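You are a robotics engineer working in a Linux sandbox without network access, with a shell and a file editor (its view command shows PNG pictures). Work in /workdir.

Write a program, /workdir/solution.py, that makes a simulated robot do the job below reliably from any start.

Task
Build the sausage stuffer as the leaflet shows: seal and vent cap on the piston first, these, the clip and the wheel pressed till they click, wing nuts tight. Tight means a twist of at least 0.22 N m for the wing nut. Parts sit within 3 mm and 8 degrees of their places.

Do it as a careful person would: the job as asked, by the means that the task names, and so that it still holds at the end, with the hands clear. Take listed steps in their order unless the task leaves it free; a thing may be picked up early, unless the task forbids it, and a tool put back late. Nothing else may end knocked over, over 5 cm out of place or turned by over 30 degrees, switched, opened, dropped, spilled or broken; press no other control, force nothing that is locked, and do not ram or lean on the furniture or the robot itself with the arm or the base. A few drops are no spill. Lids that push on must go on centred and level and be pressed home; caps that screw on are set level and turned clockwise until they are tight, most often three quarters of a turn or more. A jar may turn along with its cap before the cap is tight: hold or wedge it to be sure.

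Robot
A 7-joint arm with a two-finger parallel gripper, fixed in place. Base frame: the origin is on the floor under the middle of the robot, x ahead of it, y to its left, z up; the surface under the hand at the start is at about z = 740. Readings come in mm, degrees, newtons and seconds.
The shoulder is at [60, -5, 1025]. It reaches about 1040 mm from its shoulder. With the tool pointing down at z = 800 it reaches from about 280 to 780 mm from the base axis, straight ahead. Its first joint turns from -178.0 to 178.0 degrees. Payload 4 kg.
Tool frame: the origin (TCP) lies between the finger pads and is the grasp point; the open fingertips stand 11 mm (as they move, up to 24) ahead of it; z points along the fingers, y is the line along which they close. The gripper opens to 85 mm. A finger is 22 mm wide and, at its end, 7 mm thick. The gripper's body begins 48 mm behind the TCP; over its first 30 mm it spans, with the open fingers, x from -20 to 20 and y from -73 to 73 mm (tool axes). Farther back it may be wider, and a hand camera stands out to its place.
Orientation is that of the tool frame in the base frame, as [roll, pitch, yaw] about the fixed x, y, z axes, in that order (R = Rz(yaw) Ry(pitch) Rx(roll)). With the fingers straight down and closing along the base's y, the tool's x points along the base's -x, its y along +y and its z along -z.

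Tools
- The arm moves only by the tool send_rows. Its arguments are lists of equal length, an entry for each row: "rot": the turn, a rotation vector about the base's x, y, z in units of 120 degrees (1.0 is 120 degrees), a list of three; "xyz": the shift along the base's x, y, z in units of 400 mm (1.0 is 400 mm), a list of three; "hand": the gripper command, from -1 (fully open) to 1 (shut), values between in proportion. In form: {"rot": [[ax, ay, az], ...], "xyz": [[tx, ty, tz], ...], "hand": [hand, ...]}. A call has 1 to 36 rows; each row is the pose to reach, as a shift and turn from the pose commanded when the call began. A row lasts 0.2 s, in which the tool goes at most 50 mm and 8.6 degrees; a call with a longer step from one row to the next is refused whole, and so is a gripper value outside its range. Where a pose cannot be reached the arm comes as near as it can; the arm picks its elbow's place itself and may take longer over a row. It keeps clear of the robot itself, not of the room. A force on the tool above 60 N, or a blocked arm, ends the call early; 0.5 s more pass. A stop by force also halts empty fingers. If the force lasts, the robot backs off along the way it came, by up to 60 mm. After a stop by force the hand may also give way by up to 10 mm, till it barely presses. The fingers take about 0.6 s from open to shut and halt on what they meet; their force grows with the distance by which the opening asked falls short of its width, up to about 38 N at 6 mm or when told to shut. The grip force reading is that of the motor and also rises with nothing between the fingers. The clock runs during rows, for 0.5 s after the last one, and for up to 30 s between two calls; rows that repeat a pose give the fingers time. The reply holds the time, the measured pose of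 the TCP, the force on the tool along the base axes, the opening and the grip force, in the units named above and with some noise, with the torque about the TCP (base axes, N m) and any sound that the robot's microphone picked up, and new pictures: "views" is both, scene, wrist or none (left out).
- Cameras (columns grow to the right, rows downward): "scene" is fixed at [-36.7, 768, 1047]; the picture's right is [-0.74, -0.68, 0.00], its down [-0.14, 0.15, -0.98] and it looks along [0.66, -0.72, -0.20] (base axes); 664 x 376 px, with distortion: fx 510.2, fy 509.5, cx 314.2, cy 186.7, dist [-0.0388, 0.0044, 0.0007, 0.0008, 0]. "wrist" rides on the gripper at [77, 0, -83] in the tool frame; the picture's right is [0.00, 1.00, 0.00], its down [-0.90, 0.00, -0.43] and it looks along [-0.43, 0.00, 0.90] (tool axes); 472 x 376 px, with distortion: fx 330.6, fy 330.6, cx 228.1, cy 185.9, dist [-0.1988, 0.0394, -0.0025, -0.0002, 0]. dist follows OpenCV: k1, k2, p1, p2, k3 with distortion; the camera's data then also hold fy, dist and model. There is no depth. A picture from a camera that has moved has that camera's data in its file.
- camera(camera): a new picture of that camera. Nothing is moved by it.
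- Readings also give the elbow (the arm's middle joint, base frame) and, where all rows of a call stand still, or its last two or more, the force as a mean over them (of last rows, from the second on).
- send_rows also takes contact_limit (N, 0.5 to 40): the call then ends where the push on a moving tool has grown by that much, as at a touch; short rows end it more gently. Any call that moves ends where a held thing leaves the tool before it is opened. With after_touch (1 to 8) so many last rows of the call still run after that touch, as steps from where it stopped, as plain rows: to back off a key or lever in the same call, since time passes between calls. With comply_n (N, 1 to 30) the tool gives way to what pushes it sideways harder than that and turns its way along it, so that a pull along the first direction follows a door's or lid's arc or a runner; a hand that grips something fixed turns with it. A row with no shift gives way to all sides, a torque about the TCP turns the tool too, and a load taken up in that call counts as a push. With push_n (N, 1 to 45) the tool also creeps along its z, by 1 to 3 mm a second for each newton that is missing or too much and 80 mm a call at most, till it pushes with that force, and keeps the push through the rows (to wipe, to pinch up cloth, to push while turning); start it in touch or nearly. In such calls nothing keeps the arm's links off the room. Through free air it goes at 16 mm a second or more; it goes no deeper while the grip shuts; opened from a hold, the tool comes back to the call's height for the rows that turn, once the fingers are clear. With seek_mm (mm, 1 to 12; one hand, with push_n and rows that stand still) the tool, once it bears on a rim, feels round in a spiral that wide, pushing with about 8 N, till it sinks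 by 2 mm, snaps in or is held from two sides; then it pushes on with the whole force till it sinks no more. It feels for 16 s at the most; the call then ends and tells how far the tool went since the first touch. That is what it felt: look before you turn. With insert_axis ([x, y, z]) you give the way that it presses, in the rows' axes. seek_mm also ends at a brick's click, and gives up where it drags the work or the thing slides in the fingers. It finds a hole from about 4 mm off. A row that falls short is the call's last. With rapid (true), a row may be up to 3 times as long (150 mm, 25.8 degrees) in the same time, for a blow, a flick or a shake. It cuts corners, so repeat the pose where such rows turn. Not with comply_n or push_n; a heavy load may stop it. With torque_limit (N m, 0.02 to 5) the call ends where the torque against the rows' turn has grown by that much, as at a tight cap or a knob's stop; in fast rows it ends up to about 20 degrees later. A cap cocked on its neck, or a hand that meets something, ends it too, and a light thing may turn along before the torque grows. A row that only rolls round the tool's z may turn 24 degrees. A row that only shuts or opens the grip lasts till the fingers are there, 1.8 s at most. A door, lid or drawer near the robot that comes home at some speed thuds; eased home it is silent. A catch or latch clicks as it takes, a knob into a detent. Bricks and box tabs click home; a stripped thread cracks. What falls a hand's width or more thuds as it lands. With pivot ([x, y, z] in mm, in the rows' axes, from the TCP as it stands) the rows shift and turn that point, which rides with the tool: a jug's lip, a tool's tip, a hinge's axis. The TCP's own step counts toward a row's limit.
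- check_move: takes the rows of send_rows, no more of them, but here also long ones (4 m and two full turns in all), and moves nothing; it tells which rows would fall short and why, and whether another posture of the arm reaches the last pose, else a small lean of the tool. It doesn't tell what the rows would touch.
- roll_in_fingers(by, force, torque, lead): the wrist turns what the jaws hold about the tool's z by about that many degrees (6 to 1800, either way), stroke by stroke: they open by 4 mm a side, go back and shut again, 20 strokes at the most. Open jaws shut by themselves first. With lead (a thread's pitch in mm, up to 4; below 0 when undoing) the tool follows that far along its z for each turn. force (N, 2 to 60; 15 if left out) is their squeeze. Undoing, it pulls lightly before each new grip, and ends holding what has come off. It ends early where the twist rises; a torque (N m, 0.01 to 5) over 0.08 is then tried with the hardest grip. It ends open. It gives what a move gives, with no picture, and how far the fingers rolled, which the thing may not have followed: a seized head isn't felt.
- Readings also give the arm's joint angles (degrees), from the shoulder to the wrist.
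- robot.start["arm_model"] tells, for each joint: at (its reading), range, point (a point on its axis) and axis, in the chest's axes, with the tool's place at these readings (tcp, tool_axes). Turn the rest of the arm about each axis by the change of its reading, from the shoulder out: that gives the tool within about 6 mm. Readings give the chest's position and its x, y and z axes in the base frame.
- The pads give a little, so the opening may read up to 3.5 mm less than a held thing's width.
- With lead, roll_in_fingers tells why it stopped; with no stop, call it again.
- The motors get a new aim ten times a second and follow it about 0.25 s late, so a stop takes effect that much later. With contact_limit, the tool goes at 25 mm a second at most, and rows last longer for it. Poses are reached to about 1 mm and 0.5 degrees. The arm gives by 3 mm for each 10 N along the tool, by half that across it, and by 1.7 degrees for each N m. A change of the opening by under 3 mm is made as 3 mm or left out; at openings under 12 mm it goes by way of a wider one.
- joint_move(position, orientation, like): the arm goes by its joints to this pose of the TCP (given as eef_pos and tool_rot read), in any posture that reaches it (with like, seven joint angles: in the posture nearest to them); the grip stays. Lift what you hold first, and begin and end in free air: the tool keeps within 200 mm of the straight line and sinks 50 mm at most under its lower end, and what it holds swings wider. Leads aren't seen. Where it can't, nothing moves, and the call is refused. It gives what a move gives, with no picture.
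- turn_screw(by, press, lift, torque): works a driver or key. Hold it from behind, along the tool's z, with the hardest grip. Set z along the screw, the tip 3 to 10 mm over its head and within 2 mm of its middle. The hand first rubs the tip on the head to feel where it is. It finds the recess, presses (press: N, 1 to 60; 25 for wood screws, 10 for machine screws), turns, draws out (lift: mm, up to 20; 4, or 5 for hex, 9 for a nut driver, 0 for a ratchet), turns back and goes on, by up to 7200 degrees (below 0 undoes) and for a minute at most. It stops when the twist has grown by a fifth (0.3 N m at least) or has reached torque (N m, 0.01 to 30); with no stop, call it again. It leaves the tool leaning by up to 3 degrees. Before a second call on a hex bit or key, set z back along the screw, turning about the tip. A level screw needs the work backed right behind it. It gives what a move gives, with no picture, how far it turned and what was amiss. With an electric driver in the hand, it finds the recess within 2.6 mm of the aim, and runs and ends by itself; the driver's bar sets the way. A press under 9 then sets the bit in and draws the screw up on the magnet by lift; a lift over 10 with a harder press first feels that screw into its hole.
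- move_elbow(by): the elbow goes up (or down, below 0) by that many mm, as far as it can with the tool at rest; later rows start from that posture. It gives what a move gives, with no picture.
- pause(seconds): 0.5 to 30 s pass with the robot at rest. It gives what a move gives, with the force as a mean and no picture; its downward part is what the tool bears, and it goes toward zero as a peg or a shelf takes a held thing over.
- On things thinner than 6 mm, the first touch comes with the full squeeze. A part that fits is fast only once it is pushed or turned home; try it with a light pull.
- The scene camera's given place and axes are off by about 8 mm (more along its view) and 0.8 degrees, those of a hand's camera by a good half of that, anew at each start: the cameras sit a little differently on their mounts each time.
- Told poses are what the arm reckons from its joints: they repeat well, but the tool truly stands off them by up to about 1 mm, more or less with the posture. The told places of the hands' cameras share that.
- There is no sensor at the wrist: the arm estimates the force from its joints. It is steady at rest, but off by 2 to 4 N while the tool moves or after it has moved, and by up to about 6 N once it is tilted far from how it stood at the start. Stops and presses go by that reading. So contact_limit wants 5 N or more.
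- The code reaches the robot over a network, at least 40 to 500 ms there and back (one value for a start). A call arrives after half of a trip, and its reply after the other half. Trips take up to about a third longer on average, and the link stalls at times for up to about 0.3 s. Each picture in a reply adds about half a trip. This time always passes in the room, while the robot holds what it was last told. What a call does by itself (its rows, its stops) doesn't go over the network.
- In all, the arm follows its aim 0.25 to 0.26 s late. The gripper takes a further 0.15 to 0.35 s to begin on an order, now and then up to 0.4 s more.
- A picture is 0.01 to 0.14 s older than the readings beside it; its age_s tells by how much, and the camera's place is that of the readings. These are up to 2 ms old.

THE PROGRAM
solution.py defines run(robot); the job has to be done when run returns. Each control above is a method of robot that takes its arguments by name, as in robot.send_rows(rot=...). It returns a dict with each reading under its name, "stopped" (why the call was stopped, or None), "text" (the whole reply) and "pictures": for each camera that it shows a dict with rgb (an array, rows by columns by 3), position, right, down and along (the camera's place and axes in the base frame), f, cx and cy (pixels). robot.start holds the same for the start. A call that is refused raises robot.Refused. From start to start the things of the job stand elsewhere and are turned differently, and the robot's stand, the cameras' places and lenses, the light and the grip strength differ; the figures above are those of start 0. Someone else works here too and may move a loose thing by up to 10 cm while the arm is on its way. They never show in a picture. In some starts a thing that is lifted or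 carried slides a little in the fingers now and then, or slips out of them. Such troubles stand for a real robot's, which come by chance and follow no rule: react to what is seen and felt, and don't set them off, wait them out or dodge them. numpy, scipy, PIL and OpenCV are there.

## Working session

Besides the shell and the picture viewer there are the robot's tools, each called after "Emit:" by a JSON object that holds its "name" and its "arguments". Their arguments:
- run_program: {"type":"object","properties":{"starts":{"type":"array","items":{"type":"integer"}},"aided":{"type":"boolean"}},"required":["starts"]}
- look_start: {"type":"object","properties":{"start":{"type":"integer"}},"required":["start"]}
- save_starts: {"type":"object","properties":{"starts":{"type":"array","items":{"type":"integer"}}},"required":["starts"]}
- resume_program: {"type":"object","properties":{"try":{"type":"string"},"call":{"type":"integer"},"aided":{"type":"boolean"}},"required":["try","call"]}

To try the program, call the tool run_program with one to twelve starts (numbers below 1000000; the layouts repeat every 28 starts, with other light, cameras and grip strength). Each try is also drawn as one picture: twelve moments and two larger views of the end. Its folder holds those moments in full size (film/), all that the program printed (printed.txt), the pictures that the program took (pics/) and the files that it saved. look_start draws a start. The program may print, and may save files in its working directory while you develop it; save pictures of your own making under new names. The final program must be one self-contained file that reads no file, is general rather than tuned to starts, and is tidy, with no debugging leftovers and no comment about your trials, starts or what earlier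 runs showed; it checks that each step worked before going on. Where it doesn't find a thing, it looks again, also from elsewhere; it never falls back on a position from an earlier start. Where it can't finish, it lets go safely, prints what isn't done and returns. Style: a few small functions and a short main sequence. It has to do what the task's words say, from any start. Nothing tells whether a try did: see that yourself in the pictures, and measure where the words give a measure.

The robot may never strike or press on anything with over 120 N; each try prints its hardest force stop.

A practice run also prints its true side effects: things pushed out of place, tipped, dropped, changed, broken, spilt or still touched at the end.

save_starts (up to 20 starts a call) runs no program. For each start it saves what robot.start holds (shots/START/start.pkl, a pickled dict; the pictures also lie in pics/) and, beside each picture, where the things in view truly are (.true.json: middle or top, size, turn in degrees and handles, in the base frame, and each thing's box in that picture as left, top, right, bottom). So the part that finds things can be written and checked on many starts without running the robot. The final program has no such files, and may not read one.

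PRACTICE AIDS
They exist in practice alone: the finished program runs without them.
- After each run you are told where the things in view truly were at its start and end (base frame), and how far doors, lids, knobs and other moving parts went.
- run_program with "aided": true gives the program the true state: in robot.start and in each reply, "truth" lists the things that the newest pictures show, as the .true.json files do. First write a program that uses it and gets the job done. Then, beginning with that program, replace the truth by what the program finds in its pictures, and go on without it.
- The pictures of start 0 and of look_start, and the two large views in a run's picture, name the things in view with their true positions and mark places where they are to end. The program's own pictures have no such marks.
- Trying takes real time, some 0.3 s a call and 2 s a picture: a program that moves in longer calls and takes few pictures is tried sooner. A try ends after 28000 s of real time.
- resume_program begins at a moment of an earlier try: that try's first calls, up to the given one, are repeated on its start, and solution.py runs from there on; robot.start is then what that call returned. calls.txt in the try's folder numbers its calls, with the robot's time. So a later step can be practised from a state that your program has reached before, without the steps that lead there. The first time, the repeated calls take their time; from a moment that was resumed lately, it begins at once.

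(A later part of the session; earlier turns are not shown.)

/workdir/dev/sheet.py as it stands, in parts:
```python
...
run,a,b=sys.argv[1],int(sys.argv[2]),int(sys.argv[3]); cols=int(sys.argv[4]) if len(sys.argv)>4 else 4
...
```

Emit:
{"name": "run_program", "arguments": {"starts": [134,135,136,137,138,139,140,141,142,143,144,145]}}

```text
start 134: the program ran to its end; ended at 1585 s after 859 calls; force stops 1, the hardest at 79 N; side effects: none; picture: runs/070_start134/film.png
truly, at the start (base frame, mm): stuffer stand middle [590.0, 256.0, 824.0], turned -88.0 degrees; stuffer barrel middle [649.0, 497.0, 797.0], turned 78.0 degrees; stuffing nozzle middle [469.0, 364.0, 751.0], turned -81.0 degrees; stuffer piston middle [647.0, 105.0, 822.0], turned -149.0 degrees; stuffer crosshead middle [572.0, 12.0, 751.0], turned 126.0 degrees; nozzle clip middle [500.0, 450.0, 748.0], turned -48.0 degrees; piston seal middle [416.0, 516.0, 745.0], turned -3.0 degrees; vent cap middle [500.0, 102.0, 746.0], turned 38.0 degrees; wing nut middle [371.0, 193.0, 750.0], turned -144.0 degrees; wing nut middle [464.0, 131.0, 750.0], turned 8.0 degrees; hand wheel middle [391.0, -23.0, 752.0], turned -20.0 degrees
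truly, at the end (base frame, mm): stuffer stand middle [591.0, 256.0, 824.0], turned -88.0 degrees; stuffer barrel middle [593.0, 256.0, 811.0], turned -88.0 degrees; stuffing nozzle middle [512.0, 253.0, 771.0], turned -88.0 degrees; stuffer piston middle [598.0, 256.0, 841.0], turned -88.0 degrees; stuffer crosshead middle [599.0, 255.0, 893.0], turned -88.0 degrees; nozzle clip middle [544.0, 254.0, 788.0], turned -88.0 degrees; piston seal middle [598.0, 256.0, 773.0], turned 23.0 degrees; vent cap middle [599.0, 236.0, 787.0], turned -74.0 degrees; wing nut middle [601.0, 194.0, 906.0], turned -170.0 degrees; wing nut middle [598.0, 318.0, 906.0], turned 18.0 degrees; hand wheel middle [598.0, 256.0, 924.0], turned -65.0 degrees; leaflet middle [854.0, 268.0, 873.0], turned -89.0 degrees
Trying to fit the vent cap: it is not on its seat.
Trying to fit the barrel: the hand met something.
The sausage stuffer is built.

start 135: the program ran to its end; ended at 1544 s after 808 calls; force stops 0; side effects: none; picture: runs/070_start135/film.png
truly, at the start (base frame, mm): stuffer stand middle [538.0, 252.0, 824.0], turned -125.0 degrees; stuffer barrel middle [572.0, 460.0, 797.0], turned -50.0 degrees; stuffing nozzle middle [387.0, 412.0, 751.0], turned -75.0 degrees; stuffer piston middle [567.0, 51.0, 822.0], turned -76.0 degrees; stuffer crosshead middle [394.0, 75.0, 751.0], turned -40.0 degrees; nozzle clip middle [374.0, 279.0, 748.0], turned -16.0 degrees; piston seal middle [350.0, 505.0, 745.0], turned 124.0 degrees; vent cap middle [479.0, 79.0, 746.0], turned -95.0 degrees; wing nut middle [327.0, 45.0, 750.0], turned 66.0 degrees; wing nut middle [357.0, -3.0, 750.0], turned -68.0 degrees; hand wheel middle [493.0, -34.0, 752.0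], turned 163.0 degrees; yellow sprouting tier middle [395.0, -169.0, 761.0], turned 61.0 degrees; orange sprouting tier middle [571.0, -194.0, 761.0], turned 11.0 degrees; leaflet middle [783.0, 268.0, 873.0], turned -89.0 degrees
truly, at the end (base frame, mm): stuffer stand middle [538.0, 252.0, 824.0], turned -125.0 degrees; stuffer barrel middle [540.0, 250.0, 811.0], turned -124.0 degrees; stuffing nozzle middle [474.0, 296.0, 771.0], turned -125.0 degrees; stuffer piston middle [544.0, 247.0, 841.0], turned -125.0 degrees; stuffer crosshead middle [545.0, 247.0, 893.0], turned 55.0 degrees; nozzle clip middle [500.0, 278.0, 788.0], turned -125.0 degrees; piston seal middle [544.0, 247.0, 773.0], turned 14.0 degrees; vent cap middle [533.0, 231.0, 787.0], turned -129.0 degrees; wing nut middle [510.0, 196.0, 906.0], turned 91.0 degrees; wing nut middle [581.0, 298.0, 906.0], turned 96.0 degrees; hand wheel middle [544.0, 247.0, 924.0], turned 23.0 degrees; leaflet middle [783.0, 268.0, 873.0], turned -89.0 degrees
The sausage stuffer is built.

start 136: the program ran to its end; ended at 1690 s after 928 calls; force stops 0; side effects: none; picture: runs/070_start136/film.png
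truly, at the start (base frame, mm): stuffer stand middle [598.0, 252.0, 824.0], turned -97.0 degrees; stuffer barrel middle [591.0, 475.0, 797.0], turned -50.0 degrees; stuffing nozzle middle [441.0, 330.0, 751.0], turned -51.0 degrees; stuffer piston middle [704.0, 19.0, 822.0], turned -136.0 degrees; stuffer crosshead middle [454.0, 176.0, 751.0], turned 123.0 degrees; nozzle clip middle [523.0, 409.0, 748.0], turned -164.0 degrees; piston seal middle [484.0, 526.0, 745.0], turned 86.0 degrees; vent cap middle [513.0, -54.0, 746.0], turned 30.0 degrees; wing nut middle [381.0, 146.0, 750.0], turned -51.0 degrees; wing nut middle [409.0, 73.0, 750.0], turned -69.0 degrees; hand wheel middle [526.0, 41.0, 752.0], turned -167.0 degrees; yellow sprouting tier middle [466.0, -169.0, 761.0], turned 61.0 degrees; orange sprouting tier middle [641.0, -193.0, 761.0], turned 11.0 degrees; siphon cap middle [488.0, -307.0, 751.0], turned -89.0 degrees; wooden lid knob middle [418.0, -323.0, 754.0], turned -89.0 degrees; siphon cap middle [489.0, -367.0, 751.0], turned -89.0 degrees
truly, at the end (base frame, mm): stuffer stand middle [598.0, 252.0, 824.0], turned -97.0 degrees; stuffer barrel middle [602.0, 252.0, 811.0], turned -95.0 degrees; stuffing nozzle middle [520.0, 260.0, 771.0], turned -97.0 degrees; stuffer piston middle [607.0, 251.0, 841.0], turned -96.0 degrees; stuffer crosshead middle [607.0, 251.0, 893.0], turned -96.0 degrees; nozzle clip middle [552.0, 257.0, 788.0], turned -96.0 degrees; piston seal middle [607.0, 251.0, 773.0], turned 91.0 degrees; vent cap middle [605.0, 232.0, 787.0], turned -77.0 degrees; wing nut middle [600.0, 189.0, 906.0], turned 95.0 degrees; wing nut middle [614.0, 312.0, 906.0], turned -67.0 degrees; hand wheel middle [607.0,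 251.0, 924.0], turned 132.0 degrees; leaflet middle [853.0, 268.0, 873.0], turned -89.0 degrees
Trying to fit the vent cap: it is not on its seat.
The sausage stuffer is built.

start 137: the program ran to its end; ended at 1680 s after 969 calls; force stops 0; side effects: none; picture: runs/070_start137/film.png
truly, at the start (base frame, mm): stuffer stand middle [712.0, 229.0, 824.0], turned -89.0 degrees; stuffer barrel middle [778.0, 443.0, 797.0], turned -58.0 degrees; stuffing nozzle middle [569.0, 325.0, 751.0], turned -97.0 degrees; stuffer piston middle [518.0, 187.0, 822.0], turned -28.0 degrees; stuffer crosshead middle [579.0, 55.0, 751.0], turned 46.0 degrees; nozzle clip middle [496.0, 491.0, 748.0], turned 93.0 degrees; piston seal middle [620.0, 460.0, 745.0], turned 74.0 degrees; vent cap middle [499.0, 362.0, 746.0], turned 167.0 degrees; wing nut middle [671.0, 377.0, 750.0], turned -116.0 degrees; wing nut middle [459.0, 33.0, 750.0], turned 51.0 degrees; hand wheel middle [772.0, -57.0, 752.0], turned 46.0 degrees; yellow sprouting tier middle [572.0, -204.0, 761.0], turned 61.0 degrees
truly, at the end (base frame, mm): stuffer stand middle [649.0, 207.0, 824.0], turned -88.0 degrees; stuffer barrel middle [653.0, 207.0, 811.0], turned -89.0 degrees; stuffing nozzle middle [571.0, 204.0, 771.0], turned -88.0 degrees; stuffer piston middle [658.0, 206.0, 841.0], turned -86.0 degrees; stuffer crosshead middle [658.0, 207.0, 893.0], turned 92.0 degrees; nozzle clip middle [602.0, 206.0, 788.0], turned 92.0 degrees; piston seal middle [658.0, 206.0, 773.0], turned -46.0 degrees; vent cap middle [659.0, 187.0, 787.0], turned -117.0 degrees; wing nut middle [660.0, 146.0, 906.0], turned 97.0 degrees; wing nut middle [656.0, 270.0, 906.0], turned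 10.0 degrees; hand wheel middle [658.0, 206.0, 924.0], turned 85.0 degrees; leaflet middle [959.0, 233.0, 873.0], turned -89.0 degrees
The sausage stuffer is built.

start 138: the program ran to its end; ended at 1478 s after 774 calls; force stops 0; side effects: none; picture: runs/070_start138/film.png
truly, at the start (base frame, mm): stuffer stand middle [570.0, 300.0, 824.0], turned -89.0 degrees; stuffer barrel middle [591.0, 490.0, 797.0], turned -57.0 degrees; stuffing nozzle middle [427.0, 413.0, 751.0], turned -110.0 degrees; stuffer piston middle [598.0, 112.0, 822.0], turned -136.0 degrees; stuffer crosshead middle [480.0, 113.0, 751.0], turned -132.0 degrees; nozzle clip middle [361.0, 498.0, 748.0], turned 38.0 degrees; piston seal middle [501.0, 567.0, 745.0], turned -25.0 degrees; vent cap middle [576.0, 20.0, 746.0], turned -162.0 degrees; wing nut middle [363.0, 310.0, 750.0], turned 101.0 degrees; wing nut middle [359.0, 84.0, 750.0], turned 71.0 degrees; hand wheel middle [706.0, 20.0, 752.0], turned 103.0 degrees
truly, at the end (base frame, mm): stuffer stand middle [571.0, 300.0, 824.0], turned -89.0 degrees; stuffer barrel middle [574.0, 300.0, 811.0], turned -89.0 degrees; stuffing nozzle middle [493.0, 298.0, 771.0], turned -89.0 degrees; stuffer piston middle [579.0, 299.0, 841.0], turned -90.0 degrees; stuffer crosshead middle [579.0, 299.0, 893.0], turned -89.0 degrees; nozzle clip middle [524.0, 299.0, 788.0], turned -89.0 degrees; piston seal middle [579.0, 299.0, 773.0], turned -52.0 degrees; vent cap middle [579.0, 280.0, 787.0], turned -72.0 degrees; wing nut middle [581.0, 238.0, 906.0], turned -77.0 degrees; wing nut middle [579.0, 362.0, 906.0], turned -167.0 degrees; hand wheel middle [579.0, 299.0, 924.0], turned 76.0 degrees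; leaflet middle [818.0, 303.0, 873.0], turned -89.0 degrees
The sausage stuffer is built.

start 139: the program ran to its end; ended at 1720 s after 835 calls; force stops 0; side effects: none; picture: runs/070_start139/film.png
truly, at the start (base frame, mm): stuffer stand middle [612.0, 355.0, 824.0], turned -99.0 degrees; stuffer barrel middle [660.0, 596.0, 797.0], turned -72.0 degrees; stuffing nozzle middle [438.0, 424.0, 751.0], turned -68.0 degrees; stuffer piston middle [434.0, 281.0, 822.0], turned -147.0 degrees; stuffer crosshead middle [442.0, 119.0, 751.0], turned 120.0 degrees; nozzle clip middle [443.0, 605.0, 748.0], turned -110.0 degrees; piston seal middle [492.0, 540.0, 745.0], turned -42.0 degrees; vent cap middle [584.0, 94.0, 746.0], turned -16.0 degrees; wing nut middle [400.0, 509.0, 750.0], turned 56.0 degrees; wing nut middle [361.0, 437.0, 750.0], turned -59.0 degrees; hand wheel middle [678.0, 123.0, 752.0], turned -102.0 degrees; yellow sprouting tier middle [466.0, -98.0, 761.0], turned 61.0 degrees; orange sprouting tier middle [641.0, -123.0, 761.0], turned 11.0 degrees; siphon cap middle [488.0, -237.0, 751.0], turned -89.0 degrees; leaflet middle [853.0, 339.0, 873.0], turned -89.0 degrees; wooden lid knob middle [418.0, -253.0, 754.0], turned -89.0 degrees
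truly, at the end (base frame, mm): stuffer stand middle [575.0, 336.0, 824.0], turned -93.0 degrees; stuffer barrel middle [578.0, 336.0, 811.0], turned -91.0 degrees; stuffing nozzle middle [497.0, 341.0, 771.0], turned -93.0 degrees; stuffer piston middle [583.0, 336.0, 841.0], turned -94.0 degrees; stuffer crosshead middle [584.0, 336.0, 893.0], turned -93.0 degrees; nozzle clip middle [529.0, 339.0, 788.0], turned -94.0 degrees; piston seal middle [583.0, 336.0, 773.0], turned -45.0 degrees; vent cap middle [581.0, 316.0, 787.0], turned -126.0 degrees; wing nut middle [580.0, 273.0, 906.0], turned 7.0 degrees; wing nut middle [588.0, 397.0, 906.0], turned -88.0 degrees; hand wheel middle [583.0, 336.0, 924.0], turned -83.0 degrees; leaflet middle [853.0, 339.0, 873.0], turned -89.0 degrees
The sausage stuffer is built.

start 140: the program ran to its end; ended at 1367 s after 760 calls; force stops 0; side effects: none; picture: runs/070_start140/film.png
truly, at the start (base frame, mm): stuffer stand middle [606.0, 194.0, 824.0], turned -89.0 degrees; stuffer barrel middle [619.0, 444.0, 797.0], turned 85.0 degrees; stuffing nozzle middle [432.0, 255.0, 751.0], turned -78.0 degrees; stuffer piston middle [647.0, 24.0, 822.0], turned -140.0 degrees; stuffer crosshead middle [460.0, -1.0, 751.0], turned -132.0 degrees; nozzle clip middle [374.0, 342.0, 748.0], turned 55.0 degrees; piston seal middle [530.0, 352.0, 745.0], turned -66.0 degrees; vent cap middle [535.0, -75.0, 746.0], turned -151.0 degrees; wing nut middle [432.0, 155.0, 750.0], turned 88.0 degrees; wing nut middle [376.0, 202.0, 750.0], turned -103.0 degrees; hand wheel middle [567.0, -19.0, 752.0], turned 125.0 degrees; yellow sprouting tier middle [466.0, -240.0, 761.0], turned 61.0 degrees
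truly, at the end (base frame, mm): stuffer stand middle [606.0, 194.0, 824.0], turned -89.0 degrees; stuffer barrel middle [609.0, 194.0, 811.0], turned -90.0 degrees; stuffing nozzle middle [527.0, 193.0, 771.0], turned -89.0 degrees; stuffer piston middle [615.0, 194.0, 841.0], turned -89.0 degrees; stuffer crosshead middle [615.0, 194.0, 893.0], turned -90.0 degrees; nozzle clip middle [559.0, 193.0, 788.0], turned 90.0 degrees; piston seal middle [615.0, 194.0, 773.0], turned -7.0 degrees; vent cap middle [615.0, 175.0, 787.0], turned -119.0 degrees; wing nut middle [615.0, 132.0, 906.0], turned 10.0 degrees; wing nut middle [614.0, 256.0, 906.0], turned -86.0 degrees; hand wheel middle [615.0, 194.0, 924.0], turned 117.0 degrees; leaflet middle [853.0, 197.0, 873.0], turned -89.0 degrees
The sausage stuffer is built.

start 141: the program ran to its end; ended at 1317 s after 757 calls; force stops 0; side effects: none; picture: runs/070_start141/film.png
truly, at the start (base frame, mm): stuffer stand middle [688.0, 218.0, 824.0], turned -69.0 degrees; stuffer barrel middle [750.0, 424.0, 797.0], turned 149.0 degrees; stuffing nozzle middle [506.0, 274.0, 751.0], turned -87.0 degrees; stuffer piston middle [718.0, 34.0, 822.0], turned -149.0 degrees; stuffer crosshead middle [532.0, 83.0, 751.0], turned -153.0 degrees; nozzle clip middle [464.0, 339.0, 748.0], turned -99.0 degrees; piston seal middle [587.0, 456.0, 745.0], turned 134.0 degrees; vent cap middle [780.0, -46.0, 746.0], turned 12.0 degrees; wing nut middle [478.0, 147.0, 750.0], turned -74.0 degrees; wing nut middle [436.0, -52.0, 750.0], turned -23.0 degrees; hand wheel middle [604.0, -2.0, 752.0], turned 9.0 degrees
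truly, at the end (base frame, mm): stuffer stand middle [649.0, 204.0, 824.0], turned -69.0 degrees; stuffer barrel middle [652.0, 205.0, 811.0], turned -69.0 degrees; stuffing nozzle middle [576.0, 177.0, 771.0], turned -69.0 degrees; stuffer piston middle [657.0, 207.0, 841.0], turned -70.0 degrees; stuffer crosshead middle [657.0, 207.0, 893.0], turned -69.0 degrees; nozzle clip middle [606.0, 187.0, 788.0], turned -69.0 degrees; piston seal middle [657.0, 207.0, 773.0], turned -171.0 degrees; vent cap middle [664.0, 189.0, 787.0], turned -59.0 degrees; wing nut middle [679.0, 149.0, 906.0], turned -78.0 degrees; wing nut middle [635.0, 265.0, 906.0], turned 17.0 degrees; hand wheel middle [657.0, 207.0, 924.0], turned -155.0 degrees; leaflet middle [924.0, 197.0, 873.0], turned -89.0 degrees
The sausage stuffer is built.

start 142: the program ran to its end; ended at 3149 s after 1700 calls; force stops 0; side effects: stuffer nut2 on the floor; picture: runs/070_start142/film.png
truly, at the start (base frame, mm): stuffer stand middle [570.0, 229.0, 824.0], turned -89.0 degrees; stuffer barrel middle [622.0, 481.0, 797.0], turned -168.0 degrees; stuffing nozzle middle [434.0, 299.0, 751.0], turned -60.0 degrees; stuffer piston middle [665.0, -61.0, 822.0], turned -70.0 degrees; stuffer crosshead middle [477.0, 76.0, 751.0], turned 160.0 degrees; nozzle clip middle [345.0, 500.0, 748.0], turned 170.0 degrees; piston seal middle [463.0, 414.0, 745.0], turned 154.0 degrees; vent cap middle [352.0, 53.0, 746.0], turned 95.0 degrees; wing nut middle [395.0, -58.0, 750.0], turned 76.0 degrees; wing nut middle [341.0, 221.0, 750.0], turned -134.0 degrees; hand wheel middle [550.0, -95.0, 752.0], turned 28.0 degrees
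truly, at the end (base frame, mm): stuffer stand middle [571.0, 229.0, 824.0], turned -89.0 degrees; stuffer barrel middle [575.0, 228.0, 811.0], turned -89.0 degrees; stuffing nozzle middle [493.0, 227.0, 771.0], turned -89.0 degrees; stuffer piston middle [580.0, 228.0, 841.0], turned -86.0 degrees; stuffer crosshead middle [580.0, 229.0, 893.0], turned -89.0 degrees; nozzle clip middle [524.0, 228.0, 788.0], turned 91.0 degrees; piston seal middle [580.0, 228.0, 773.0], turned 94.0 degrees; vent cap middle [582.0, 209.0, 787.0], turned -94.0 degrees; wing nut middle [581.0, 167.0, 906.0], turned -84.0 degrees; hand wheel middle [550.0, -95.0, 752.0], turned 28.0 degrees; orange sprouting tier middle [606.0, -229.0, 761.0], turned 11.0 degrees; leaflet middle [827.0, -397.0, 873.0], turned -89.0 degrees; sprouter catch bowl middle [579.0, -401.0, 765.0], turned -89.0 degrees; leaflet middle [818.0, 233.0, 873.0], turned -89.0 degrees; yellow sprouting tier middle [431.0, -204.0, 761.0], turned 61.0 degrees; siphon cap middle [453.0, -343.0, 751.0], turned -89.0 degrees
Trying to fit the seal: it slipped out of the fingers.
Trying to fit the clip: it slipped out of the fingers.
Trying to fit the clip: it slipped out of the fingers.
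Trying to fit the piston: it slipped out of the fingers.
Trying to fit the wing nut: the wing nut is nowhere to be seen.
Trying to fit the wing nut: the wing nut is nowhere to be seen.
Trying to fit the wing nut: the wing nut is nowhere to be seen.
Trying to fit the wing nut: the wing nut is nowhere to be seen.
Trying to fit the wing nut: the wing nut is nowhere to be seen.
Trying to fit the wing nut: the wing nut is nowhere to be seen.
Trying to fit the wing nut: the wing nut is nowhere to be seen.
Trying to fit the wing nut: the wing nut is nowhere to be seen.
Trying to fit the wing nut: the wing nut is nowhere to be seen.
Trying to fit the wing nut: the wing nut is nowhere to be seen.
Trying to fit the wing nut: the wing nut is nowhere to be seen.
Trying to fit the wing nut: the wing nut is nowhere to be seen.
Not done: fit the wing nut, fit the wheel.

start 143: the program ran to its end; ended at 1526 s after 858 calls; force stops 0; side effects: none; picture: runs/070_start143/film.png
truly, at the start (base frame, mm): stuffer stand middle [606.0, 264.0, 824.0], turned -89.0 degrees; stuffer barrel middle [588.0, 437.0, 797.0], turned -29.0 degrees; stuffing nozzle middle [459.0, 368.0, 751.0], turned -95.0 degrees; stuffer piston middle [658.0, 75.0, 822.0], turned -151.0 degrees; stuffer crosshead middle [504.0, 89.0, 751.0], turned 54.0 degrees; nozzle clip middle [673.0, 507.0, 748.0], turned -167.0 degrees; piston seal middle [411.0, 469.0, 745.0], turned -8.0 degrees; vent cap middle [386.0, -56.0, 746.0], turned 164.0 degrees; wing nut middle [378.0, 222.0, 750.0], turned -104.0 degrees; wing nut middle [412.0, 167.0, 750.0], turned 107.0 degrees; hand wheel middle [531.0, -10.0, 752.0], turned 39.0 degrees; yellow sprouting tier middle [466.0, -169.0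, 761.0], turned 61.0 degrees; siphon cap middle [488.0, -308.0, 751.0], turned -89.0 degrees; wooden lid knob middle [418.0, -324.0, 754.0], turned -89.0 degrees; orange sprouting tier middle [641.0, -194.0, 761.0], turned 11.0 degrees; siphon cap middle [489.0, -368.0, 751.0], turned -89.0 degrees
truly, at the end (base frame, mm): stuffer stand middle [606.0, 264.0, 824.0], turned -89.0 degrees; stuffer barrel middle [609.0, 264.0, 811.0], turned -88.0 degrees; stuffing nozzle middle [528.0, 263.0, 771.0], turned -89.0 degrees; stuffer piston middle [614.0, 264.0, 841.0], turned -89.0 degrees; stuffer crosshead middle [615.0, 265.0, 893.0], turned 91.0 degrees; nozzle clip middle [560.0, 264.0, 788.0], turned -89.0 degrees; piston seal middle [614.0, 264.0, 773.0], turned 54.0 degrees; vent cap middle [615.0, 244.0, 787.0], turned -98.0 degrees; wing nut middle [614.0, 326.0, 906.0], turned -105.0 degrees; wing nut middle [616.0, 202.0, 906.0], turned 105.0 degrees; hand wheel middle [614.0, 264.0, 924.0], turned 150.0 degrees; leaflet middle [854.0, 268.0, 873.0], turned -89.0 degrees
Trying to fit the vent cap: the vent cap is not where it was.
The sausage stuffer is built.

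start 144: the program ran to its end; ended at 1581 s after 795 calls; force stops 0; side effects: none; picture: runs/070_start144/film.png
truly, at the start (base frame, mm): stuffer stand middle [537.0, 257.0, 824.0], turned -85.0 degrees; stuffer barrel middle [559.0, 513.0, 797.0], turned -140.0 degrees; stuffing nozzle middle [395.0, 337.0, 751.0], turned -87.0 degrees; stuffer piston middle [469.0, 30.0, 822.0], turned 25.0 degrees; stuffer crosshead middle [371.0, 70.0, 751.0], turned -119.0 degrees; nozzle clip middle [363.0, 397.0, 748.0], turned 48.0 degrees; piston seal middle [481.0, 440.0, 745.0], turned 13.0 degrees; vent cap middle [630.0, 78.0, 746.0], turned -150.0 degrees; wing nut middle [312.0, 507.0, 750.0], turned 105.0 degrees; wing nut middle [303.0, 237.0, 750.0], turned 54.0 degrees; hand wheel middle [320.0, -68.0, 752.0], turned 98.0 degrees; leaflet middle [783.0, 268.0, 873.0], turned -89.0 degrees
truly, at the end (base frame, mm): stuffer stand middle [538.0, 257.0, 824.0], turned -85.0 degrees; stuffer barrel middle [540.0, 257.0, 811.0], turned -85.0 degrees; stuffing nozzle middle [460.0, 250.0, 771.0], turned -85.0 degrees; stuffer piston middle [546.0, 258.0, 841.0], turned -85.0 degrees; stuffer crosshead middle [546.0, 257.0, 893.0], turned 95.0 degrees; nozzle clip middle [491.0, 253.0, 788.0], turned -85.0 degrees; piston seal middle [546.0, 258.0, 773.0], turned -164.0 degrees; vent cap middle [548.0, 239.0, 787.0], turned -87.0 degrees; wing nut middle [541.0, 320.0, 906.0], turned -5.0 degrees; wing nut middle [552.0, 196.0, 906.0], turned 14.0 degrees; hand wheel middle [546.0, 258.0, 924.0], turned 171.0 degrees; leaflet middle [783.0, 268.0, 873.0], turned -89.0 degrees
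The sausage stuffer is built.

start 145: the program ran to its end; ended at 1601 s after 743 calls; force stops 0; side effects: none; picture: runs/070_start145/film.png
truly, at the start (base frame, mm): stuffer stand middle [642.0, 224.0, 824.0], turned -64.0 degrees; stuffer barrel middle [673.0, 435.0, 797.0], turned -150.0 degrees; stuffing nozzle middle [521.0, 303.0, 751.0], turned -57.0 degrees; stuffer piston middle [569.0, 49.0, 822.0], turned 44.0 degrees; stuffer crosshead middle [485.0, 107.0, 751.0], turned 30.0 degrees; nozzle clip middle [440.0, 414.0, 748.0], turned -132.0 degrees; piston seal middle [531.0, 453.0, 745.0], turned 34.0 degrees; vent cap middle [451.0, -5.0, 746.0], turned -66.0 degrees; wing nut middle [486.0, 398.0, 750.0], turned 131.0 degrees; wing nut middle [445.0, 225.0, 750.0], turned 84.0 degrees; hand wheel middle [661.0, -24.0, 752.0], turned 133.0 degrees; yellow sprouting tier middle [502.0, -204.0, 761.0], turned 61.0 degrees; orange sprouting tier middle [677.0, -229.0, 761.0], turned 11.0 degrees; siphon cap middle [524.0, -343.0, 751.0], turned -89.0 degrees; wooden lid knob middle [454.0, -359.0, 754.0], turned -89.0 degrees; siphon cap middle [524.0, -403.0, 751.0], turned -89.0 degrees
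truly, at the end (base frame, mm): stuffer stand middle [641.0, 224.0, 824.0], turned -64.0 degrees; stuffer barrel middle [645.0, 225.0, 811.0], turned -65.0 degrees; stuffing nozzle middle [571.0, 190.0, 771.0], turned -64.0 degrees; stuffer piston middle [649.0, 227.0, 841.0], turned -64.0 degrees; stuffer crosshead middle [649.0, 227.0, 893.0], turned 116.0 degrees; nozzle clip middle [600.0, 204.0, 788.0], turned -64.0 degrees; piston seal middle [649.0, 227.0, 773.0], turned -68.0 degrees; vent cap middle [658.0, 210.0, 787.0], turned -34.0 degrees; wing nut middle [623.0, 284.0, 906.0], turned -83.0 degrees; wing nut middle [676.0, 172.0, 906.0], turned 90.0 degrees; hand wheel middle [649.0, 227.0, 924.0], turned 12.0 degrees; leaflet middle [889.0, 233.0, 873.0], turned -89.0 degrees
The sausage stuffer is built.
```

```bash
cd /workdir; cp solution.py old/solution_070.py; ls runs/070_start142 runs/070_start142/film | head -40; cat dev/off.py | head -80; ls runs/070_start142/pics | wc -l
```

```text
runs/070_start142:
calls.txt
film
film.png
pics
printed.txt
solution.py

runs/070_start142/film:
00_0s.png
01_81s.png
02_166s.png
03_263s.png
04_508s.png
05_776s.png
06_1073s.png
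07_1329s.png
08_1836s.png
09_2268s.png
10_2936s.png
11_3149s.png
# offline replay of the pictures of a run without a log
from lib import *
import glob,os,json,warnings; warnings.filterwarnings('ignore')
M0=np.eye(4); M0[:3]=np.transpose([(0,1,0),(-.903,0,-.43),(-.43,0,.903),(77,0,-83)])
def numbers(run): return sorted(int(os.path.basename(f).split('_')[0]) for f in glob.glob('/workdir/runs/%s/pics/*wrist.png'%run))[1:]
def load(run,n,mount=np.eye(4),gap=85):
    f='/workdir/runs/%s/pics/%03d_wrist'%(run,n); p=json.load(open(f+'.json')); p['rgb']=cv2.imread(f+'.png')[:,:,::-1].copy()
    s=Shot(p,np.eye(4),gap); s=Shot(p,s.camera@inv(M0),gap); s.camera=s.camera@mount; s.n=n; return s
class Replay(Scene):
    def __init__(self,run): Scene.__init__(self,None); self.run,self.queue=run,numbers(run)
    def goto(self,n): self.queue=[k for k in numbers(self.run) if k>=n]
    def shoot(self): return load(self.run,self.queue.pop(0),self.mount)
    def look(self,*a): return self.shoot()
    def sweep(self,o): return [self.shoot() for _ in FAN]
def begun(run):
    sc=Replay(run); f='/workdir/tmp/begun_%s.pkl'%run
    if not os.path.exists(f):
        sc.begin(0); pickle.dump((sc.mount,sc.table,sc.clutter,{KIT.index(p):T for p,T in sc.poses.items()}),open(f,'wb'))
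    sc.mount,sc.table,sc.clutter,P=pickle.load(open(f,'rb')); sc.poses={KIT[k]:T for k,T in P.items()}
    return sc
662
```

View /workdir/runs/070_start142/film.png

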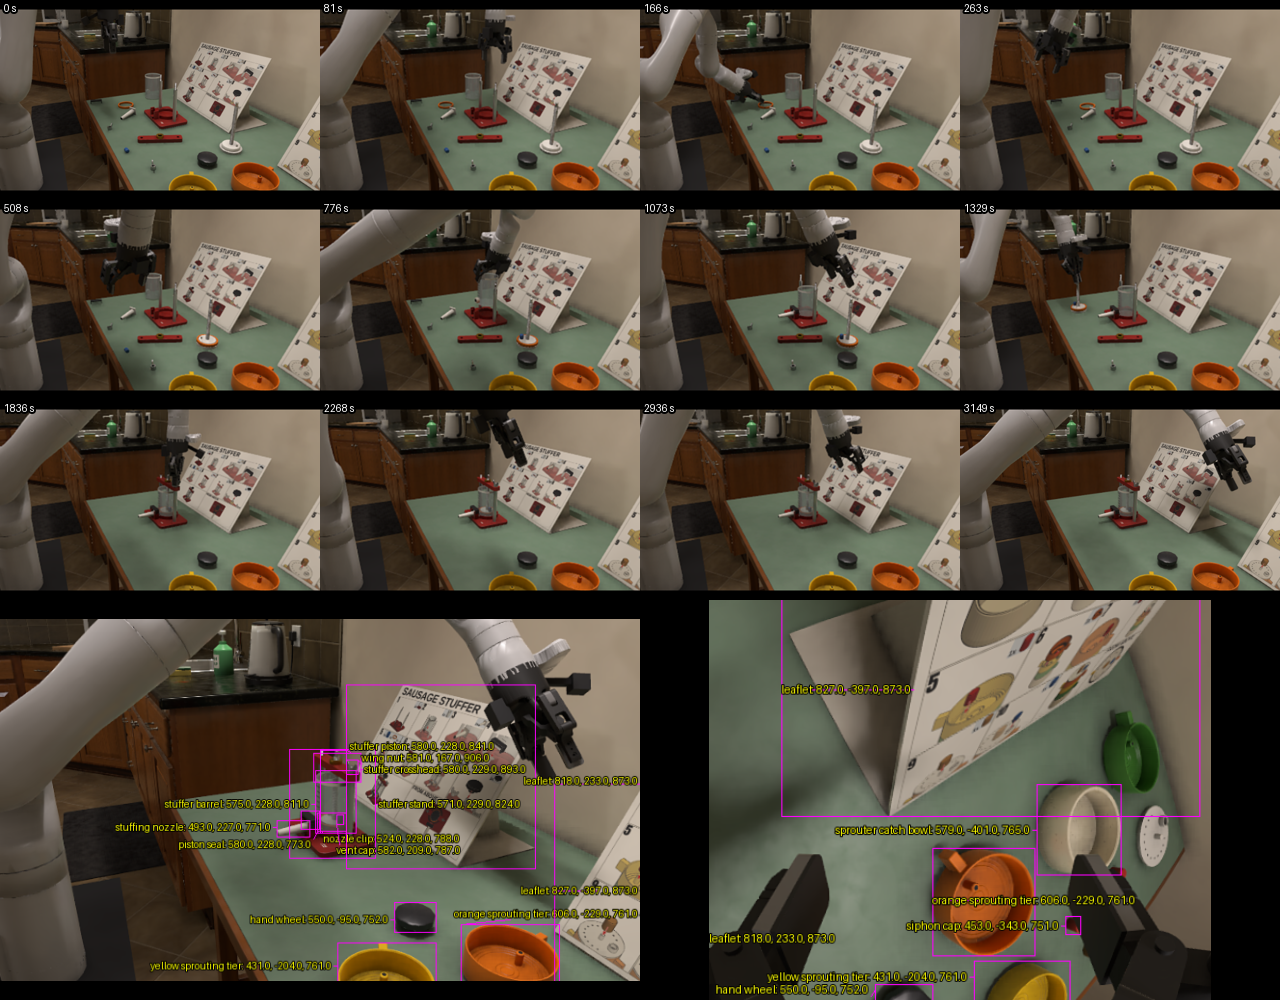

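```bash
cd /workdir/runs/070_start142; python3 - <<'EOF'
import cv2,numpy as np
ims=[cv2.resize(cv2.imread('film/'+n)[150:376,100:480],None,fx=1.7,fy=1.7) for n in ('05_776s.png','06_1073s.png','07_1329s.png','08_1836s.png')]
cv2.imwrite('/tmp/a.jpg',np.vstack([np.hstack(ims[:2]),np.hstack(ims[2:])]))
EOF
awk '$2>1000 && $2<1420 && /camera/' calls.txt | tr '\n' ';'; ls pics | sed -n '1,6p'; cat /workdir/dev/sheet.py
```

```text
547 1000.4 s camera;552 1010.4 s camera;558 1027.8 s camera;570 1044.0 s camera;581 1058.8 s camera;588 1070.8 s camera;594 1080.5 s camera;601 1094.0 s camera;608 1109.0 s camera;620 1127.6 s camera;623 1136.3 s camera;629 1156.2 s camera;634 1175.7 s camera;639 1187.6 s camera;644 1202.8 s camera;666 1237.4 s camera;671 1250.5 s camera;677 1269.5 s camera;682 1280.9 s camera;686 1291.5 s camera;693 1304.7 s camera;701 1319.9 s camera;714 1339.3 s camera;728 1380.0 s camera;000_scene.json
000_scene.png
000_wrist.json
000_wrist.png
005_wrist.json
005_wrist.png
# sheet.py RUN from to [cols]: the program's pictures between two numbers on one sheet
import sys,glob,cv2,numpy as np,os
run,a,b=sys.argv[1],int(sys.argv[2]),int(sys.argv[3]); cols=int(sys.argv[4]) if len(sys.argv)>4 else 4
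fs=sorted((int(os.path.basename(f).split('_')[0]),f) for f in glob.glob('/workdir/runs/%s/pics/*wrist.png'%run))
ims=[]
for n,f in fs:
    if a<=n<=b:
        im=cv2.imread(f); s=1500/cols/im.shape[1]
        if s<1: im=cv2.resize(im,None,fx=s,fy=s,interpolation=cv2.INTER_AREA)
        cv2.putText(im,str(n),(4,18),0,.6,(0,255,255),2); ims.append(im)
while len(ims)%cols: ims.append(0*ims[0])
cv2.imwrite('/tmp/sheet.jpg',np.vstack([np.hstack(ims[i:i+cols]) for i in range(0,len(ims),cols)]),[cv2.IMWRITE_JPEG_QUALITY,88])
```

View /tmp/a.jpg

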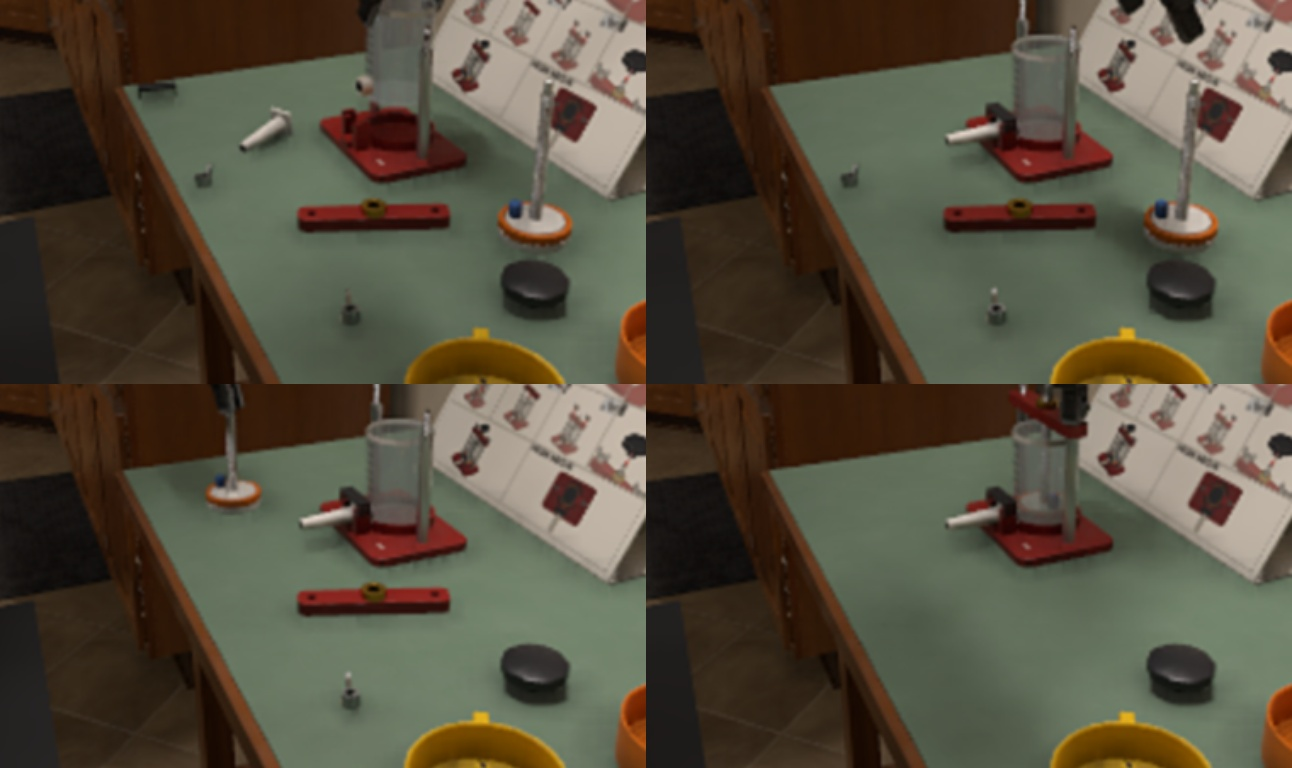

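```bash
cd /workdir; ls runs/070_start142/pics | grep png | tr '\n' ' ' | cut -c1-1500; sed -n '595,705p' runs/070_start142/calls.txt | tr '\n' ';'; python3 dev/sheet.py 070_start142 588 730 4
```

```text
000_scene.png 000_wrist.png 005_wrist.png 008_wrist.png 012_wrist.png 016_wrist.png 019_wrist.png 023_wrist.png 026_wrist.png 030_wrist.png 034_wrist.png 038_wrist.png 042_wrist.png 048_wrist.png 056_wrist.png 061_wrist.png 066_wrist.png 072_wrist.png 081_wrist.png 087_wrist.png 095_wrist.png 1050_wrist.png 1053_wrist.png 1056_wrist.png 1060_wrist.png 1063_wrist.png 1066_wrist.png 1069_wrist.png 1072_wrist.png 1075_wrist.png 1078_wrist.png 1082_wrist.png 1087_wrist.png 1092_wrist.png 1096_wrist.png 1100_wrist.png 1107_wrist.png 1112_wrist.png 1117_wrist.png 1120_wrist.png 1124_wrist.png 1128_wrist.png 112_wrist.png 1134_wrist.png 1139_wrist.png 1144_wrist.png 1147_wrist.png 1150_wrist.png 1154_wrist.png 1157_wrist.png 1160_wrist.png 1163_wrist.png 1166_wrist.png 1169_wrist.png 1173_wrist.png 1177_wrist.png 1181_wrist.png 1187_wrist.png 118_wrist.png 1192_wrist.png 1197_wrist.png 1200_wrist.png 1204_wrist.png 1207_wrist.png 1210_wrist.png 1213_wrist.png 1217_wrist.png 1220_wrist.png 1223_wrist.png 1226_wrist.png 1229_wrist.png 1232_wrist.png 1236_wrist.png 1240_wrist.png 1243_wrist.png 1246_wrist.png 1249_wrist.png 1252_wrist.png 1255_wrist.png 1258_wrist.png 1261_wrist.png 1264_wrist.png 1267_wrist.png 126_wrist.png 1271_wrist.png 1275_wrist.png 1281_wrist.png 1286_wrist.png 1291_wrist.png 1294_wrist.png 1298_wrist.png 1301_wrist.png 1304_wrist.png 1307_wrist.png 1311_wrist.png 1315_wrist.png 1318_wrist.png 1321_wrist.png 1324_wrist.png 1327_wrist.png 132_wrist.png 1330_wrist
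595 1081.9 s send_rows;596 1084.6 s joint_move;597 1087.2 s joint_move;598 1089.9 s joint_move;599 1092.5 s joint_move;600 1093.9 s send_rows;601 1094.0 s camera;602 1097.1 s send_rows;603 1098.9 s send_rows;604 1101.9 s joint_move;605 1104.9 s joint_move;606 1107.9 s joint_move;607 1108.9 s send_rows;608 1109.0 s camera;609 1111.3 s send_rows;610 1112.6 s send_rows;611 1114.4 s send_rows;612 1115.2 s check_move;613 1116.1 s send_rows;614 1119.8 s send_rows;615 1121.2 s send_rows;616 1122.2 s send_rows;617 1124.3 s send_rows;618 1126.5 s joint_move;619 1127.5 s send_rows;620 1127.6 s camera;621 1134.8 s joint_move;622 1136.2 s send_rows;623 1136.3 s camera;624 1139.8 s send_rows;625 1145.0 s joint_move;626 1149.5 s joint_move;627 1154.6 s joint_move;628 1156.2 s send_rows;629 1156.2 s camera;630 1157.9 s send_rows;631 1166.0 s joint_move;632 1174.0 s joint_move;633 1175.6 s send_rows;634 1175.7 s camera;635 1177.3 s send_rows;636 1181.8 s joint_move;637 1186.2 s joint_move;638 1187.5 s send_rows;639 1187.6 s camera;640 1196.7 s send_rows;641 1198.5 s send_rows;642 1201.1 s joint_move;643 1202.7 s send_rows;644 1202.8 s camera;645 1205.2 s send_rows;646 1206.5 s send_rows;647 1207.5 s send_rows;648 1208.5 s send_rows;649 1209.5 s send_rows;650 1210.5 s send_rows;651 1211.4 s send_rows;652 1213.2 s send_rows;653 1213.9 s check_move;654 1214.9 s send_rows;655 1219.8 s send_rows;656 1220.8 s send_rows;657 1223.4 s send_rows;658 1224.4 s send_rows;659 1225.7 s send_rows;660 1226.9 s send_rows;661 1228.3 s send_rows;662 1230.3 s send_rows;663 1233.3 s joint_move;664 1236.0 s joint_move;665 1237.3 s send_rows;666 1237.4 s camera;667 1240.6 s send_rows;668 1244.4 s joint_move;669 1248.9 s joint_move;670 1250.4 s send_rows;671 1250.5 s camera;672 1252.2 s send_rows;673 1257.9 s joint_move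;674 1262.2 s joint_move;675 1267.9 s joint_move;676 1269.5 s send_rows;677 1269.5 s camera;678 1271.2 s send_rows;679 1275.5 s joint_move;680 1279.4 s joint_move;681 1280.8 s send_rows;682 1280.9 s camera;683 1288.5 s send_rows;684 1290.0 s joint_move;685 1291.4 s send_rows;686 1291.5 s camera;687 1292.9 s send_rows;688 1295.5 s joint_move;689 1298.1 s joint_move;690 1300.6 s joint_move;691 1303.2 s joint_move;692 1304.6 s send_rows;693 1304.7 s camera;694 1307.6 s send_rows;695 1309.6 s send_rows;696 1311.9 s joint_move;697 1314.2 s joint_move;698 1316.5 s joint_move;699 1318.8 s joint_move;700 1319.8 s send_rows;701 1319.9 s camera;702 1322.3 s send_rows;703 1323.5 s send_rows;704 1324.5 s send_rows;705 1325.5 s send_rows;
```

View /tmp/sheet.jpg

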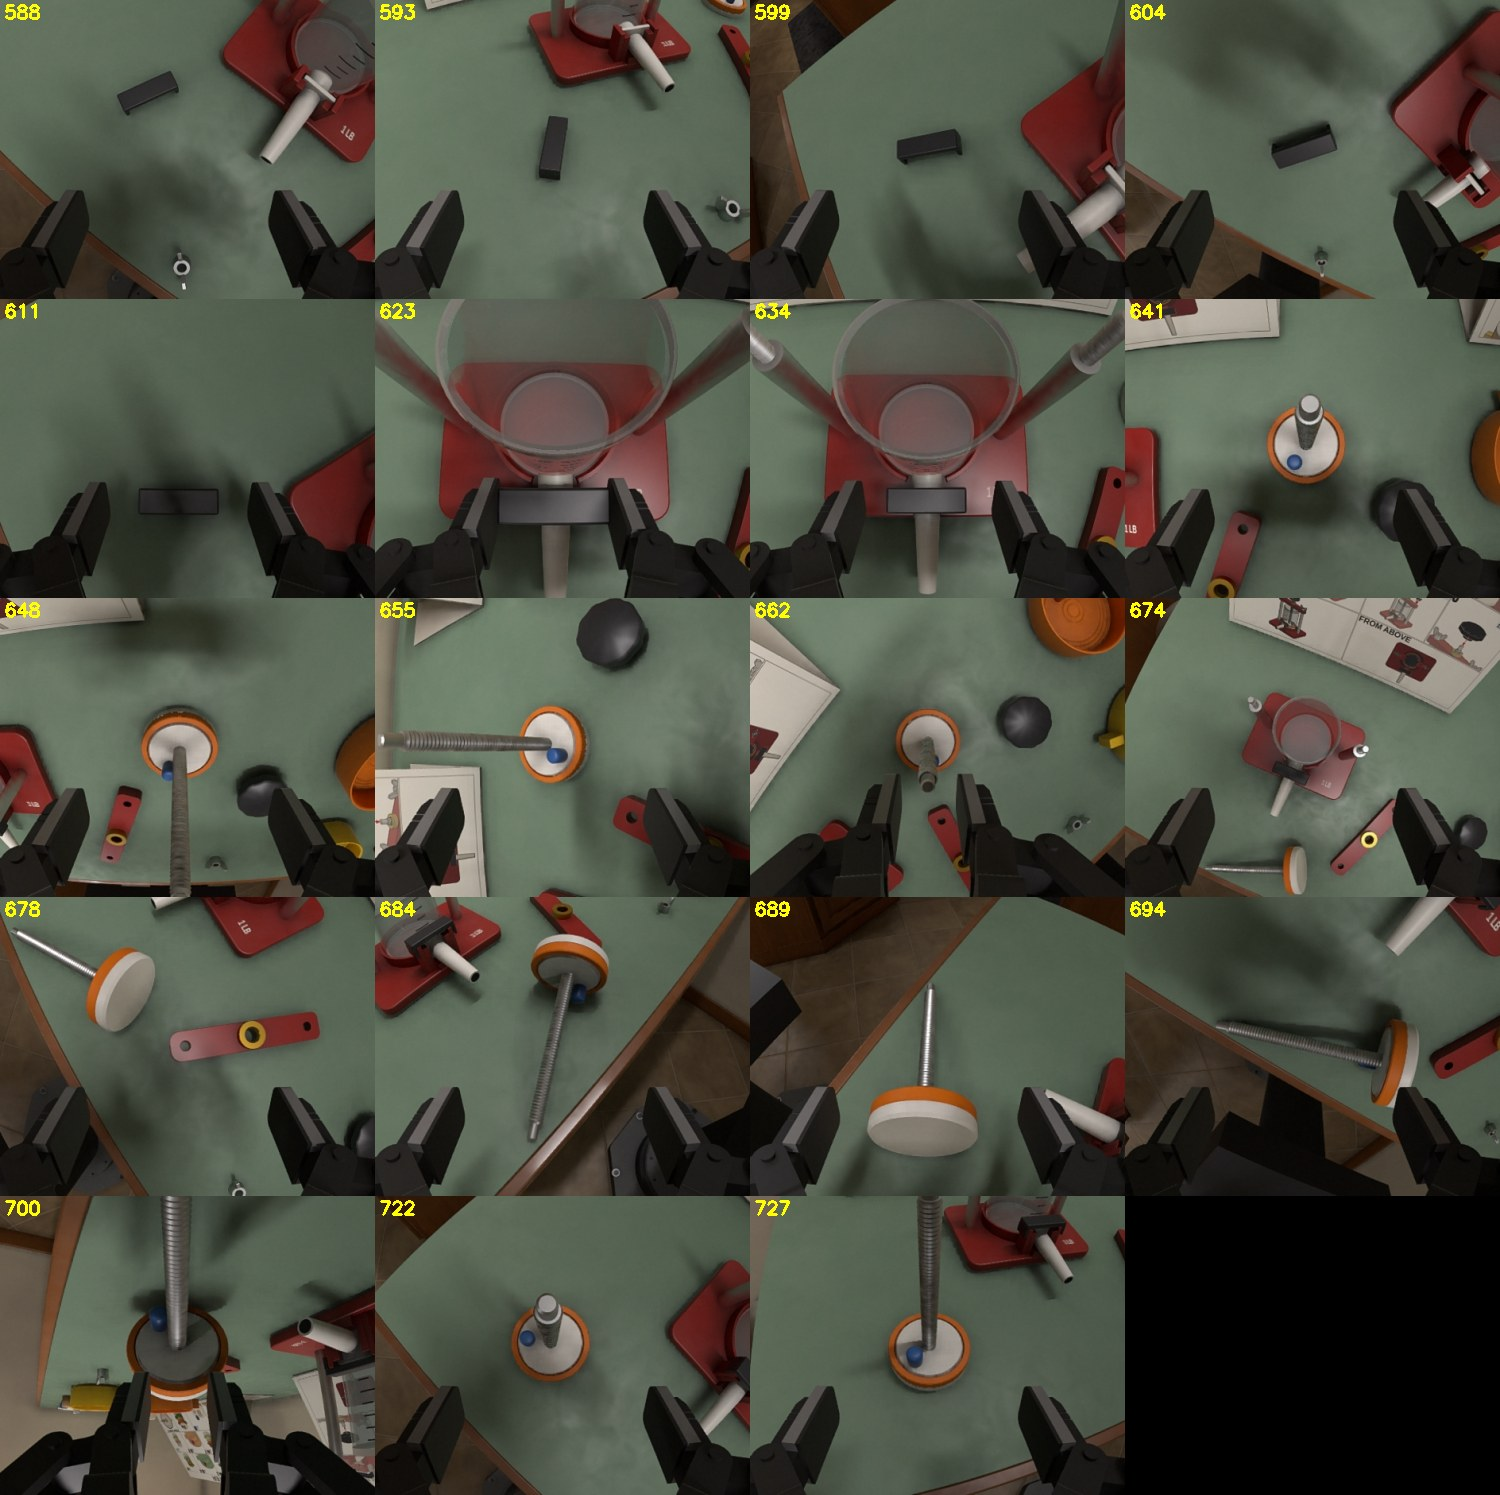

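```bash
cd /workdir; cat runs/070_start134/calls.txt | awk '{printf "%s:%s:%s ", $1,$2,substr($4,1,2)}' | cut -c1-200; grep -n -v -E "^[0-9]+ [0-9.]+ s [a-z_]+$" runs/070_start134/calls.txt | head; ls runs/070_start134/film; python3 dev/sheet.py 070_start134 200 480 6
```

```text
1:4.2:jo 2:8.4:jo 3:9.4:se 4:9.5:ca 5:11.1:jo 6:12.1:se 7:12.2:ca 8:14.3:jo 9:15.3:se 10:15.5:ca 11:17.9:jo 12:18.9:se 13:19.0:ca 14:21.9:jo 15:22.9:se 16:23.0:ca 17:24.8:jo 18:25.8:se 19:25.9:ca 20:2
00_0s.png
01_72s.png
02_130s.png
03_186s.png
04_262s.png
05_364s.png
06_561s.png
07_776s.png
08_956s.png
09_1124s.png
10_1382s.png
11_1585s.png
```

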